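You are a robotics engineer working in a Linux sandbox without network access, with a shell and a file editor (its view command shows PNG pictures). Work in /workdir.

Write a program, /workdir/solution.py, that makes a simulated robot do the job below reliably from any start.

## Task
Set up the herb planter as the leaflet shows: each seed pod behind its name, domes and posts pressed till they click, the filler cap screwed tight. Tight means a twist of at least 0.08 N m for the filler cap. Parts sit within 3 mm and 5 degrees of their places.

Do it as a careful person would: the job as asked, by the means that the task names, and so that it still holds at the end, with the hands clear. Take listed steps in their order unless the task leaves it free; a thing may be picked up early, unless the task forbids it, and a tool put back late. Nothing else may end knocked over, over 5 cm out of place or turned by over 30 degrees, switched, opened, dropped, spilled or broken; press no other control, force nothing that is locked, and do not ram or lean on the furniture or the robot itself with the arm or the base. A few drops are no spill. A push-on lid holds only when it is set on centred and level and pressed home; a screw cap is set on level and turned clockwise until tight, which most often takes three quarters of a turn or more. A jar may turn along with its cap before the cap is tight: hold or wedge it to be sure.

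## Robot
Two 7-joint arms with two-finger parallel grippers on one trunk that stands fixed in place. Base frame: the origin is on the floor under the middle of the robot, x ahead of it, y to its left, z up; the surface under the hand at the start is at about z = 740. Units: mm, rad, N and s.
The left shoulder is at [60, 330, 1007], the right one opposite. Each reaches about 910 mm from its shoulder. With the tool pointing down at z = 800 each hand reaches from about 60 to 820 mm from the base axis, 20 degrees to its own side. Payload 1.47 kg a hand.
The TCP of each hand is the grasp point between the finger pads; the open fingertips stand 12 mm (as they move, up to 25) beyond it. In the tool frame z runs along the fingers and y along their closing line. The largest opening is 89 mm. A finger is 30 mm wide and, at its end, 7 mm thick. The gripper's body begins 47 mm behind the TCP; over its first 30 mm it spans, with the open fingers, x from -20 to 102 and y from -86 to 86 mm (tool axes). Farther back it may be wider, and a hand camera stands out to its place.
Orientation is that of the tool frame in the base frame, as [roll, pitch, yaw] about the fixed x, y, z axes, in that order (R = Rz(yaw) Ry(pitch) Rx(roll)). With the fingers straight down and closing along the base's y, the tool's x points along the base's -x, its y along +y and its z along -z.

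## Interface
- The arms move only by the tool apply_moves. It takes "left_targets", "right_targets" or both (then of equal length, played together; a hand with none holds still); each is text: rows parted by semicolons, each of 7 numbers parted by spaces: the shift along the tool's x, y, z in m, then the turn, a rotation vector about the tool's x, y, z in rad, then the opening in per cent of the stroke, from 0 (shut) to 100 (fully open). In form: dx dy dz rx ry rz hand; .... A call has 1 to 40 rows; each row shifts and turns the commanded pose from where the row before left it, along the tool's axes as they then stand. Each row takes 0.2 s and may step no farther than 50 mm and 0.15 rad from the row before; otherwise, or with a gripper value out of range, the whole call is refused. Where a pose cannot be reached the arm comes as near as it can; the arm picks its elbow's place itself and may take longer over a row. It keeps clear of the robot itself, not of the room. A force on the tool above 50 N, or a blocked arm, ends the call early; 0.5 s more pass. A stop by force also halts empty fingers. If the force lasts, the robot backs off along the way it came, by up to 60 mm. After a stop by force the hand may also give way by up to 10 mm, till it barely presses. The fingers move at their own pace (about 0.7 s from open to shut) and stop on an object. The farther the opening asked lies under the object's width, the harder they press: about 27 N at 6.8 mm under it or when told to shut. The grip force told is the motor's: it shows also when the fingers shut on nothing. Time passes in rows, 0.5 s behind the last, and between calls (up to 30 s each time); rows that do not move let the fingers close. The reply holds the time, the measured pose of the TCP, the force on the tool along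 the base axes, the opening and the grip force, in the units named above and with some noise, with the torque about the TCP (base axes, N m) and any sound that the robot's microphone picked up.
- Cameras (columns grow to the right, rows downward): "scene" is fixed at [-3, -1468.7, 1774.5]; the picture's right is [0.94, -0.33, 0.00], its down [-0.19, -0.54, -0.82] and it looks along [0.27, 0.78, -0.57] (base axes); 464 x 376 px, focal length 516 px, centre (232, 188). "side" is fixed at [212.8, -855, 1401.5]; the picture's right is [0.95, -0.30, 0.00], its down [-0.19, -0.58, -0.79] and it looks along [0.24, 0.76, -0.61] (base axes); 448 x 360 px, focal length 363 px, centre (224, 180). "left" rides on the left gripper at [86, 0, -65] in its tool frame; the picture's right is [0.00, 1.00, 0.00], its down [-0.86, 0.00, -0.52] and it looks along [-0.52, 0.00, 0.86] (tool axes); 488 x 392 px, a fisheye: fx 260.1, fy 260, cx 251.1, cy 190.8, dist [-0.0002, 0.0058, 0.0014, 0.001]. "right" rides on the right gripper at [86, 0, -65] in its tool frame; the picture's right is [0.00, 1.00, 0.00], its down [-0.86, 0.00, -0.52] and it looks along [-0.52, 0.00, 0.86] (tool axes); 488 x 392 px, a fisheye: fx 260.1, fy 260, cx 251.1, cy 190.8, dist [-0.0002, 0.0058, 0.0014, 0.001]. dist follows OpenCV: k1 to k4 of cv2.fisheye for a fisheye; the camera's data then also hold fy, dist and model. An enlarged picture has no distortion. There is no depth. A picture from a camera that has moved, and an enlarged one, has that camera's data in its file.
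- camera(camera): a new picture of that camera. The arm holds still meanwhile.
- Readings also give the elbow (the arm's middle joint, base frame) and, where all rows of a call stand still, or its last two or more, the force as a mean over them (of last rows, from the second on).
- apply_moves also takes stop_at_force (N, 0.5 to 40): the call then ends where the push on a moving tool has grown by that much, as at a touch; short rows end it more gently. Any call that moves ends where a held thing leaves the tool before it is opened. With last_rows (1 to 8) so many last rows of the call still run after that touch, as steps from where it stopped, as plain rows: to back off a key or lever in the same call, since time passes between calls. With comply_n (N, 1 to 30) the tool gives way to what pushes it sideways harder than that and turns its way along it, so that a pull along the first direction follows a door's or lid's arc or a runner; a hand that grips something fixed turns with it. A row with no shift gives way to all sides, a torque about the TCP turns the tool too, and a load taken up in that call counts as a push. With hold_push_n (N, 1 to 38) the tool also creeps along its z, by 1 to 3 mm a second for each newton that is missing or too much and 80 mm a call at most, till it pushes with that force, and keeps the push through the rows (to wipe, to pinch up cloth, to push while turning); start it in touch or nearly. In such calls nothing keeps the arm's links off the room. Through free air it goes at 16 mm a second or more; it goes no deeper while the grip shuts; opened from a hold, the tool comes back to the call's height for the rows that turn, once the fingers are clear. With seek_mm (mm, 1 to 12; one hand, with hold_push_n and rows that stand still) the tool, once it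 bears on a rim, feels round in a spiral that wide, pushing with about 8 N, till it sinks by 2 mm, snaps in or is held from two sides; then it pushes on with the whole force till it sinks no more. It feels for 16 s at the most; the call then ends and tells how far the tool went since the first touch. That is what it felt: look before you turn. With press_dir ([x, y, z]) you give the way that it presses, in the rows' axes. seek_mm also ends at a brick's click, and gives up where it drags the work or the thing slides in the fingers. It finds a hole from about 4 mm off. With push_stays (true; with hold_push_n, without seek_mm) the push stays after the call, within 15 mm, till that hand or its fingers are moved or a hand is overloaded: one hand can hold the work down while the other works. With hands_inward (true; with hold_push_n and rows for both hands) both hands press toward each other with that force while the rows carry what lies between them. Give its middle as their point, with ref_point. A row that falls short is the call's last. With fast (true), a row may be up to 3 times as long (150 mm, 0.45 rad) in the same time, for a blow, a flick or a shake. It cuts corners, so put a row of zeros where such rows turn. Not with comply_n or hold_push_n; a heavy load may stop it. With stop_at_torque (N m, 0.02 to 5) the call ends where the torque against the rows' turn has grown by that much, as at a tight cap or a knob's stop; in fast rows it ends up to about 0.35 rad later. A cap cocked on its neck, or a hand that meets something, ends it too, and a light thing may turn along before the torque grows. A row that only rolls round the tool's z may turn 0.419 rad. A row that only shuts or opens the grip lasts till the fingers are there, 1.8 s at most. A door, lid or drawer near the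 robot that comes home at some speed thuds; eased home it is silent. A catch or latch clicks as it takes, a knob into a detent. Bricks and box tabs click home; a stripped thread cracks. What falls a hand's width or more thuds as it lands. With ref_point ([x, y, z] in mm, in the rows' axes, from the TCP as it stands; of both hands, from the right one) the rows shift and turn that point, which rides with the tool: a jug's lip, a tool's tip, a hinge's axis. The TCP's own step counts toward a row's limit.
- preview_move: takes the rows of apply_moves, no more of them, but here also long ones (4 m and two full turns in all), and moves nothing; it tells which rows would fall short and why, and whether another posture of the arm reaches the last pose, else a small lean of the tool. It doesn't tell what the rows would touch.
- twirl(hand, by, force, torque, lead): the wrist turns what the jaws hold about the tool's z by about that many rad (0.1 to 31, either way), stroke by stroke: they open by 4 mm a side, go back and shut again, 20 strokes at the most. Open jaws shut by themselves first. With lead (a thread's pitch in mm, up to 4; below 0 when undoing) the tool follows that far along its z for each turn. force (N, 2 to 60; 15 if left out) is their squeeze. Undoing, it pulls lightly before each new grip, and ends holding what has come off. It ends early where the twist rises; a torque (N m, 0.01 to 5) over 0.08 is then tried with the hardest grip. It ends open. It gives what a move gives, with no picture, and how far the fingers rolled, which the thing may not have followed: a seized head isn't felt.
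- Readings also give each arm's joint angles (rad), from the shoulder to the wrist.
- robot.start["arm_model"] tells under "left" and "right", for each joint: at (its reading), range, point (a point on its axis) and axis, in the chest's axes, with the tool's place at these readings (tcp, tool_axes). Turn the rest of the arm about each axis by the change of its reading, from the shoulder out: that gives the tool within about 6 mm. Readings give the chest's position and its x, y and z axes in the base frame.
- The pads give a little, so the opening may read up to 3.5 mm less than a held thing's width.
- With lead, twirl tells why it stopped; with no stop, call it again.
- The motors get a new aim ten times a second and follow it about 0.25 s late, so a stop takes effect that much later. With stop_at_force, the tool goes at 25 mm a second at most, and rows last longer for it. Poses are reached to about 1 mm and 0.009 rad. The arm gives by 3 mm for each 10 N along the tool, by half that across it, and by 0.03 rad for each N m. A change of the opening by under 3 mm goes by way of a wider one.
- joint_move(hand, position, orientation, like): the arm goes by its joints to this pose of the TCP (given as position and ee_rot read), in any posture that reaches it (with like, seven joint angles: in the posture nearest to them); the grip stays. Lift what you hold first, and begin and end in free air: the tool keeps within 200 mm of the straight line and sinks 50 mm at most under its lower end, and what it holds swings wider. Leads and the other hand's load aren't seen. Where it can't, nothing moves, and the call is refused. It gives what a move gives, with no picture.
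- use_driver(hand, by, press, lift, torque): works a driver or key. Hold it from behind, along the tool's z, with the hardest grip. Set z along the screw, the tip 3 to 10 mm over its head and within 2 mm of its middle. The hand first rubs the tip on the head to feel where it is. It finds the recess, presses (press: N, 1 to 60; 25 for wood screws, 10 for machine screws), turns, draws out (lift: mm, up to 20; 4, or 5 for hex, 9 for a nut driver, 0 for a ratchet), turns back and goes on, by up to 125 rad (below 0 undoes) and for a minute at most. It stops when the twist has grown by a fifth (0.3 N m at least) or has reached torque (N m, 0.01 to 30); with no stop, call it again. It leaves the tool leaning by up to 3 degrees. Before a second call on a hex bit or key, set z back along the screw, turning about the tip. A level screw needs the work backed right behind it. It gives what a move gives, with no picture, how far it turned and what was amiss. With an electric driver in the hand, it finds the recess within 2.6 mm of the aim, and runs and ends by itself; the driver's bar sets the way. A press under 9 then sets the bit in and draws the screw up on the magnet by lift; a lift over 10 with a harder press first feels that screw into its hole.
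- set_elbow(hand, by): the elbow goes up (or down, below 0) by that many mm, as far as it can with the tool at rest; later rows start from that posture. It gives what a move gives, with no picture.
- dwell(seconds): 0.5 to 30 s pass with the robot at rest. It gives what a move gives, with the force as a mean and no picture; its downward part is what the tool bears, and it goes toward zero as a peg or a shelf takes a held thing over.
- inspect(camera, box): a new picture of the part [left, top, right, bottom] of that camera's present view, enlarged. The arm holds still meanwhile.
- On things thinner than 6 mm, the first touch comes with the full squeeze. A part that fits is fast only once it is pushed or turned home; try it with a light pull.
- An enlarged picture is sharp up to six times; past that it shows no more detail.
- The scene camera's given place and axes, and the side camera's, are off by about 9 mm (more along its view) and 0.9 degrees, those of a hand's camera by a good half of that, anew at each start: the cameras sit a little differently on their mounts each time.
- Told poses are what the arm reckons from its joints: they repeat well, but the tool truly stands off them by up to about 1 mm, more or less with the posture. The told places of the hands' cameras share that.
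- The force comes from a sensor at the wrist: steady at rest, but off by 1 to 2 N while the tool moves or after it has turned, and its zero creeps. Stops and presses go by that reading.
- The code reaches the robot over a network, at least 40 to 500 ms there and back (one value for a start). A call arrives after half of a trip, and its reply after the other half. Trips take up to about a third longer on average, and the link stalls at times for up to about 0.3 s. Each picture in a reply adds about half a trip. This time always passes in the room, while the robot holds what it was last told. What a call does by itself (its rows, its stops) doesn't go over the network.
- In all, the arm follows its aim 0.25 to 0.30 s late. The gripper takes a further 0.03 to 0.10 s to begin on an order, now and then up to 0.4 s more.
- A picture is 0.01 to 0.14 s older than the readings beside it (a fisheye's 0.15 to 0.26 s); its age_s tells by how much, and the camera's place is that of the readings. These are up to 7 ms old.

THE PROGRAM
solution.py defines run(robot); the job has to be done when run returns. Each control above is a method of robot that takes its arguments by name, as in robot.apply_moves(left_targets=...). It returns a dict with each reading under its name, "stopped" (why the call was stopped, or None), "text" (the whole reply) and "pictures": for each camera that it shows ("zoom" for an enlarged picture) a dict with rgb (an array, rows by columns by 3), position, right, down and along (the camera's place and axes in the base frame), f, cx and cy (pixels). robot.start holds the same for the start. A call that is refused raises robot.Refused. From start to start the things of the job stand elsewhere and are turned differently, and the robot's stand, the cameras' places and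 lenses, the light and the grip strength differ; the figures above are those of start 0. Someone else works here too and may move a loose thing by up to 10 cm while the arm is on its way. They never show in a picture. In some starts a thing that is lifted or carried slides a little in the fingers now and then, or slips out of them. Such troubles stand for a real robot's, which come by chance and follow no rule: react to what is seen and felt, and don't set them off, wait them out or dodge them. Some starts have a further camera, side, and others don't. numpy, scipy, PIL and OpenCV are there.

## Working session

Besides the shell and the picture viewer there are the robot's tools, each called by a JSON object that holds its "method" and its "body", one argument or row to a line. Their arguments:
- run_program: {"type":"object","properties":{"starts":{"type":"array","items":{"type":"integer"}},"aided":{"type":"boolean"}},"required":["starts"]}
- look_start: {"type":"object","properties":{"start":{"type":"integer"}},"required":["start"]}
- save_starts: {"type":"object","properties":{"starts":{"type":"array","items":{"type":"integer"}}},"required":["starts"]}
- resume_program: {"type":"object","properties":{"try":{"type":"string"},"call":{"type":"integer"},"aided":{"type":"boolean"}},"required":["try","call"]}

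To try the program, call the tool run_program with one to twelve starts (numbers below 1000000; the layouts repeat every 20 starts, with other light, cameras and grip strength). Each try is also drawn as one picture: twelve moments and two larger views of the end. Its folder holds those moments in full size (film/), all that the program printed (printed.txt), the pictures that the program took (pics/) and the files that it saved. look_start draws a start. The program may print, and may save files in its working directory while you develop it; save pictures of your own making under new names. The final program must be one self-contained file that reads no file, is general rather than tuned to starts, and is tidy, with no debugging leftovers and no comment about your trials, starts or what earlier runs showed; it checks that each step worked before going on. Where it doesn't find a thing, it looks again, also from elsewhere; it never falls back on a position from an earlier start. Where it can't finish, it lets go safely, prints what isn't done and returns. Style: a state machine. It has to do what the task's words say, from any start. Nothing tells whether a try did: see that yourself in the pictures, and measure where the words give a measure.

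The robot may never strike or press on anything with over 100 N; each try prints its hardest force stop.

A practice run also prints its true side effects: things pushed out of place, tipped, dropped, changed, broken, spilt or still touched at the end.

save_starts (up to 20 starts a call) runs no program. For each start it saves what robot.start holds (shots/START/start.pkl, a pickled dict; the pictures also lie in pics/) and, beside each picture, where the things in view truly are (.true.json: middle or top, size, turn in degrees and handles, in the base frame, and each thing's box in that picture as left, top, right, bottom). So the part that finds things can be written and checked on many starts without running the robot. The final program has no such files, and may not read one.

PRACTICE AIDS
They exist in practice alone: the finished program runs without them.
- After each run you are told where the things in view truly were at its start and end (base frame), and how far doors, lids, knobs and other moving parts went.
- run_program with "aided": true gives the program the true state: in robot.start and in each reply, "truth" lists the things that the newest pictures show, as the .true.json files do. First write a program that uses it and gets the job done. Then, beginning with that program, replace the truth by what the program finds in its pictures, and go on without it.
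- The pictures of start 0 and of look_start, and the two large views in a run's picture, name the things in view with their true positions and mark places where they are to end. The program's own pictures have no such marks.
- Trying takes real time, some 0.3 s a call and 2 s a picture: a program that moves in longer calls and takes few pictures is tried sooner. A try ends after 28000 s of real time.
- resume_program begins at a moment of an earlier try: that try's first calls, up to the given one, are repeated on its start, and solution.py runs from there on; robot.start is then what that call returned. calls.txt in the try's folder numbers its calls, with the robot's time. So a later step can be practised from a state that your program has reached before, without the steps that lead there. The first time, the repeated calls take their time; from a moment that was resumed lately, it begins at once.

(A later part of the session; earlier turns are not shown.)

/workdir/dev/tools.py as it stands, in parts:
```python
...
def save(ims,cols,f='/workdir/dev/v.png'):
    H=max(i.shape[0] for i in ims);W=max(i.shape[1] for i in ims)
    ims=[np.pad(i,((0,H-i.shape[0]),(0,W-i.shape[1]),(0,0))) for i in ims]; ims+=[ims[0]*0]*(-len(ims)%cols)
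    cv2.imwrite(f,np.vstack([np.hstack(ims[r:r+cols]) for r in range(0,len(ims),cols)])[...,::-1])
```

View /workdir/dev/v2.png

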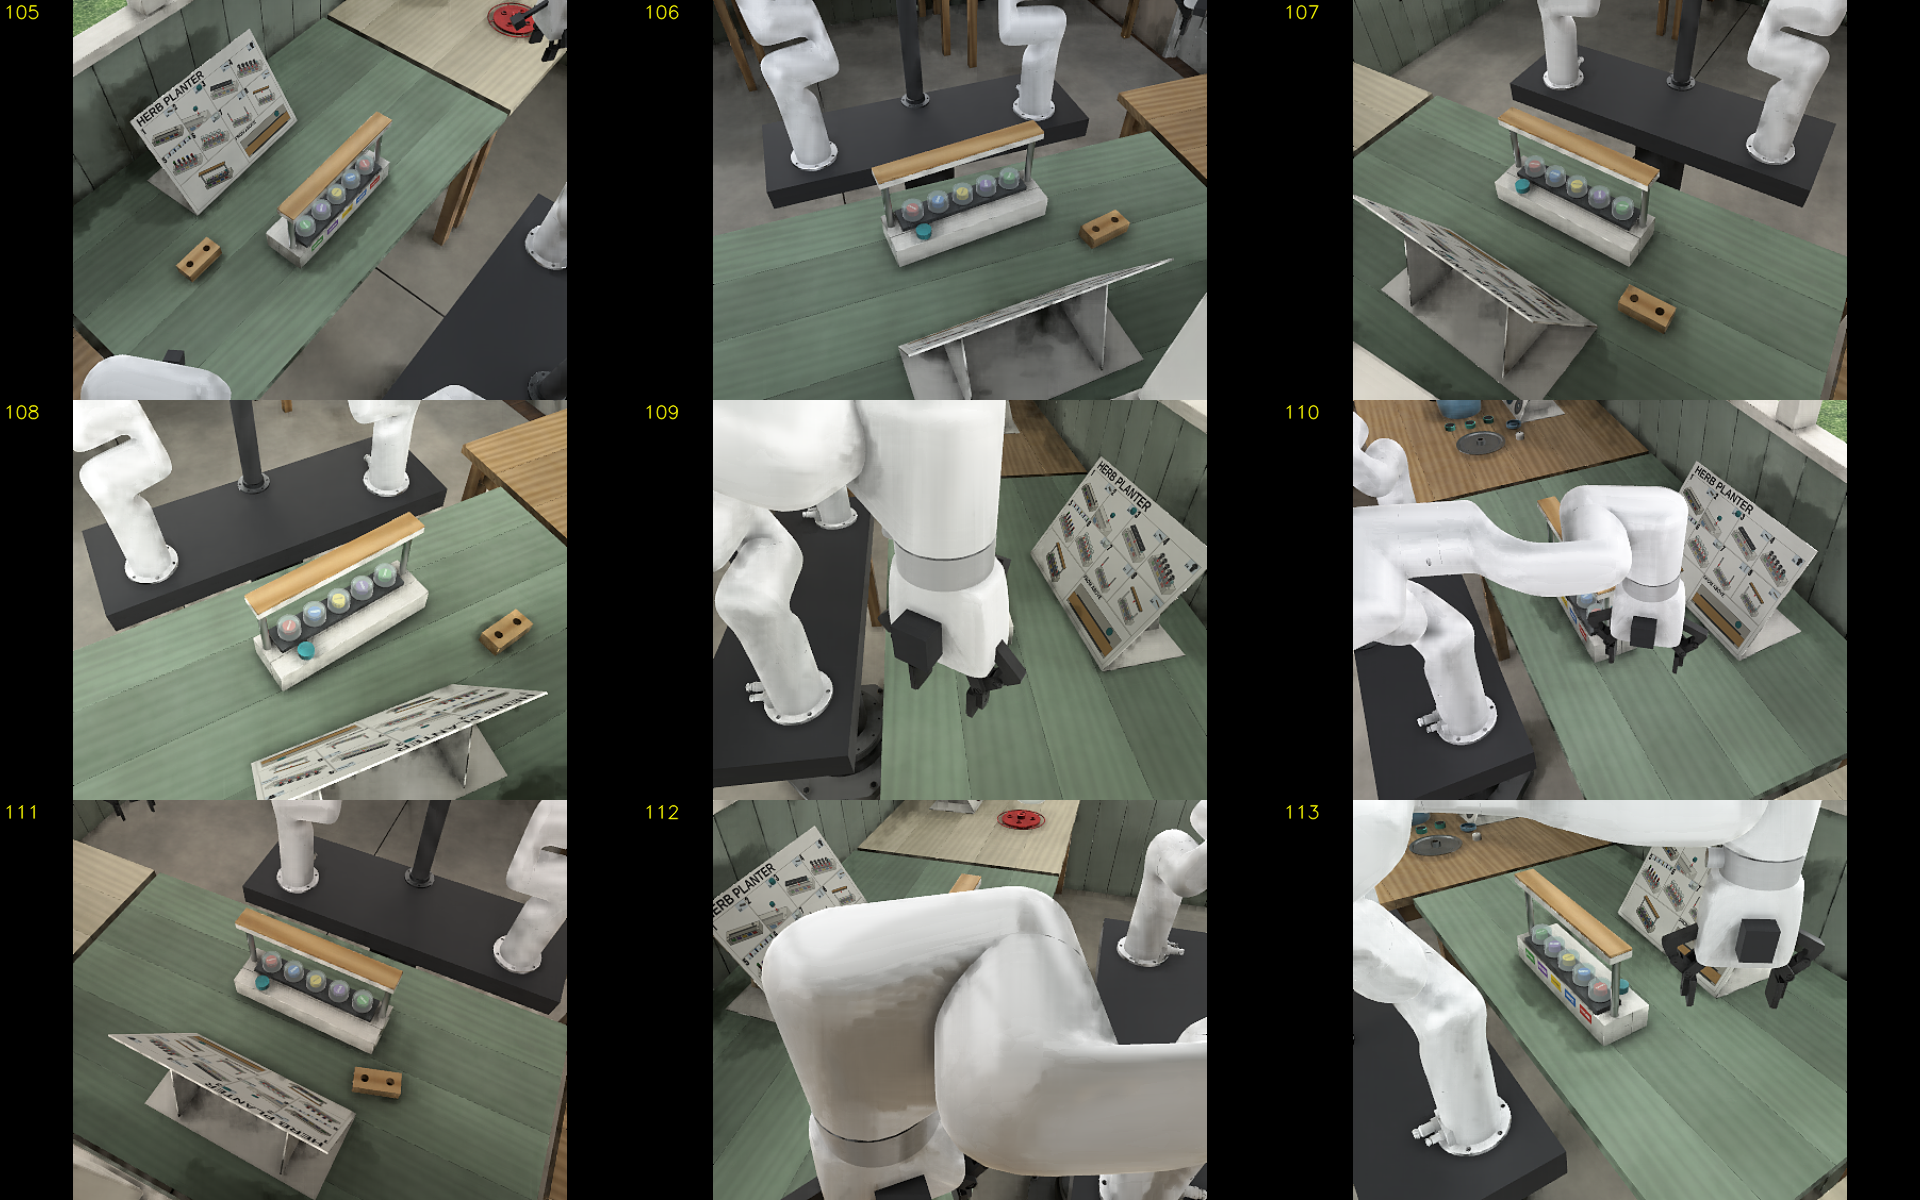

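View /workdir/dev/v.png

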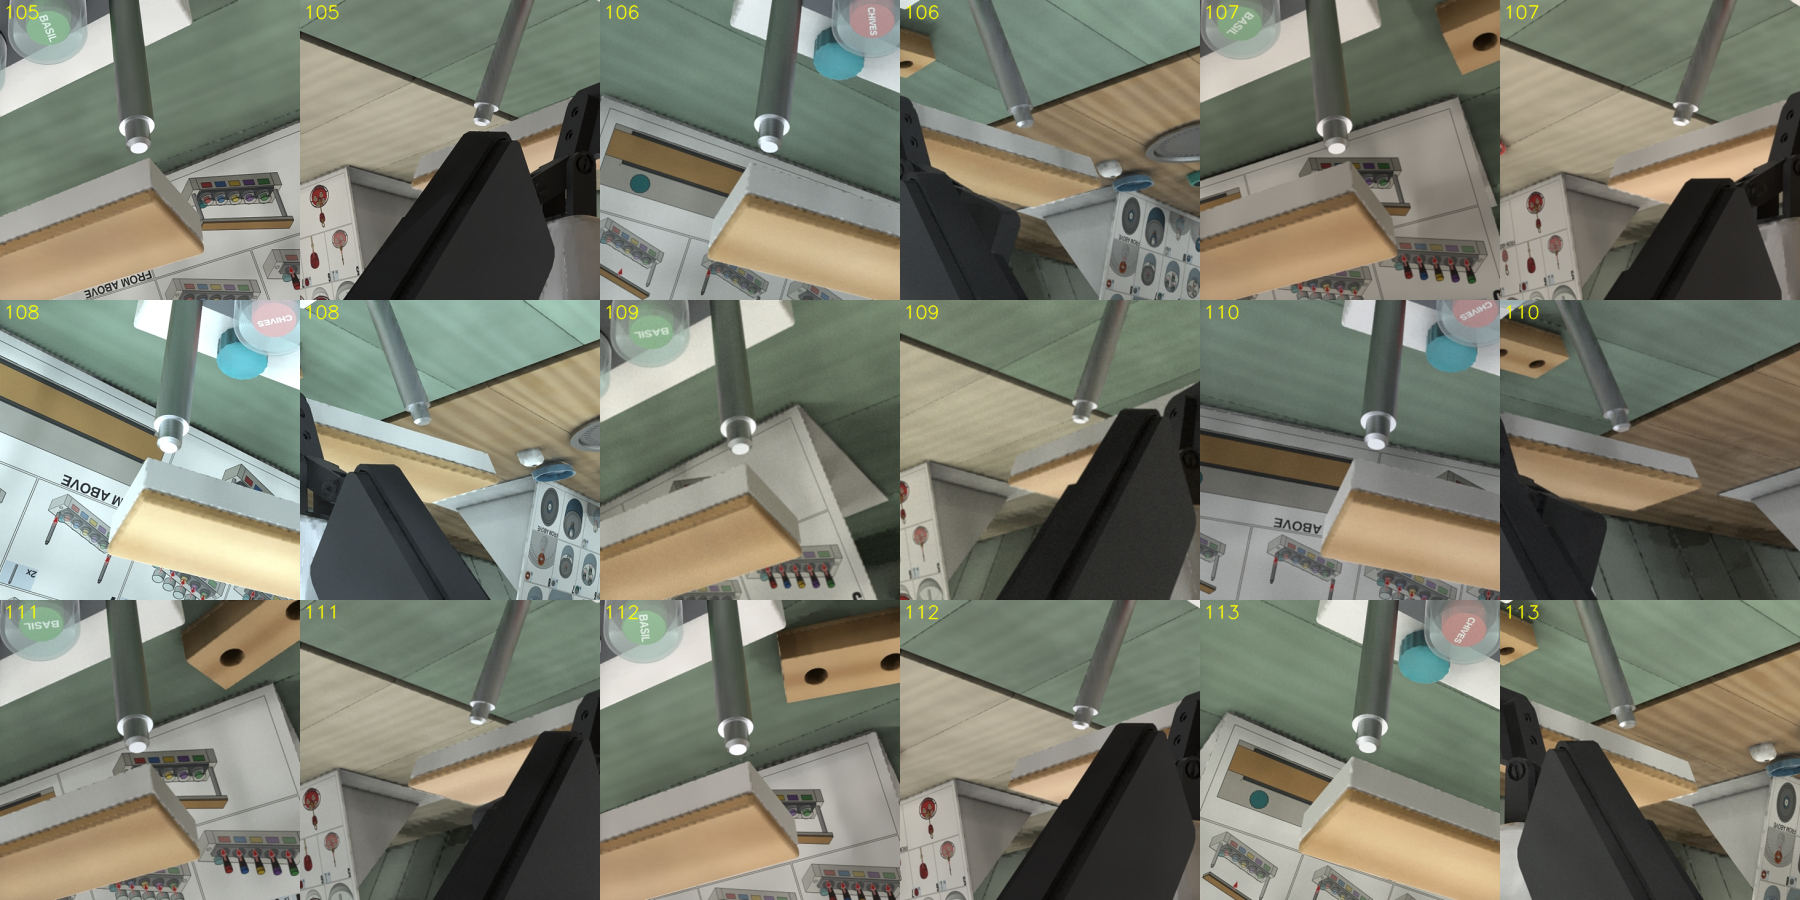

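```bash
cd /workdir/dev; cat > t32.py <<'E'
import glob,cv2,numpy as np,re
from tools import save
ims=[]
for s in (109,110,112):
    fs=sorted(glob.glob(f'/workdir/runs/034_start{s}/pics/*.png'),key=lambda f:int(re.findall(r'/(\d+)_',f)[-1]))
    z=[f for f in fs if 'zoom' in f]
    # the zooms of each dome's check: four per part, counted back from the bar's
    for f in z[-33:-9]:
        im=cv2.resize(cv2.imread(f)[...,::-1],(160,160),interpolation=cv2.INTER_AREA).copy(); cv2.putText(im,'%d %s'%(s,f.split('/')[-1][:3]),(3,12),0,.4,(255,255,0),1,cv2.LINE_AA); ims.append(im)
save(ims,12,'/workdir/dev/v.png')
E
OMP_NUM_THREADS=1 python t32.py
```

```text
(no output)
```

View /workdir/dev/v.png

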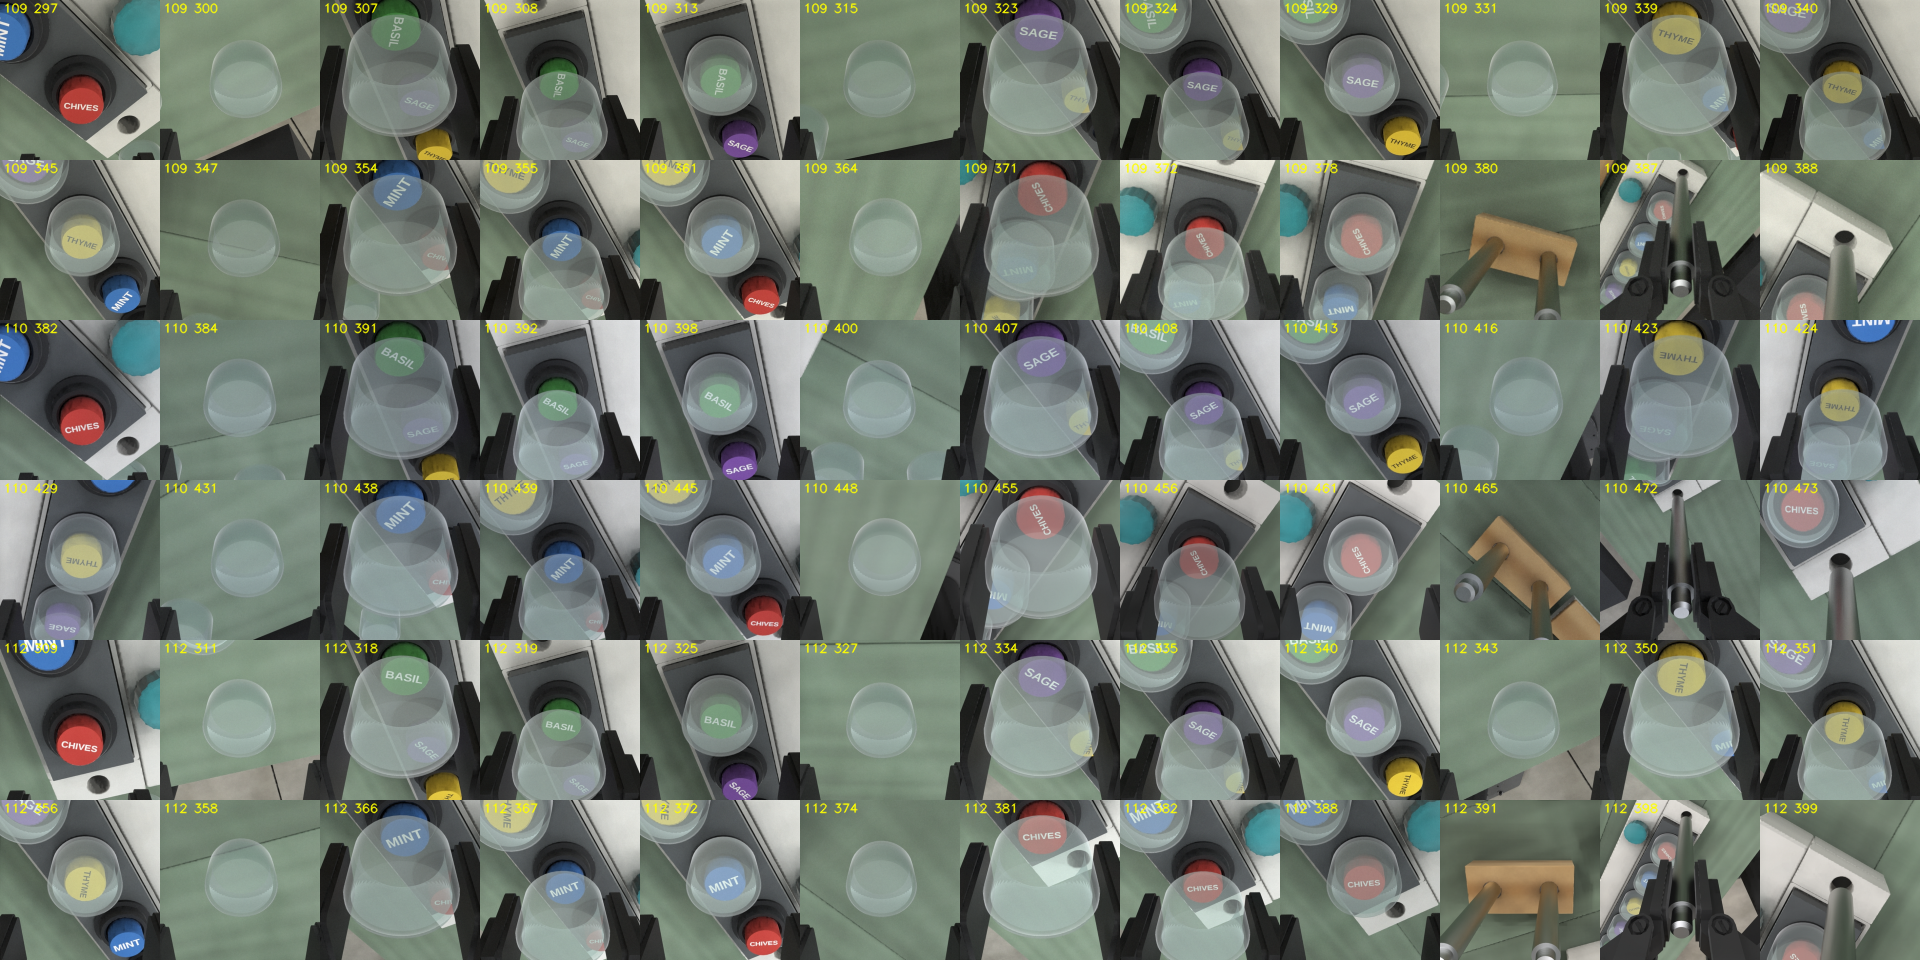

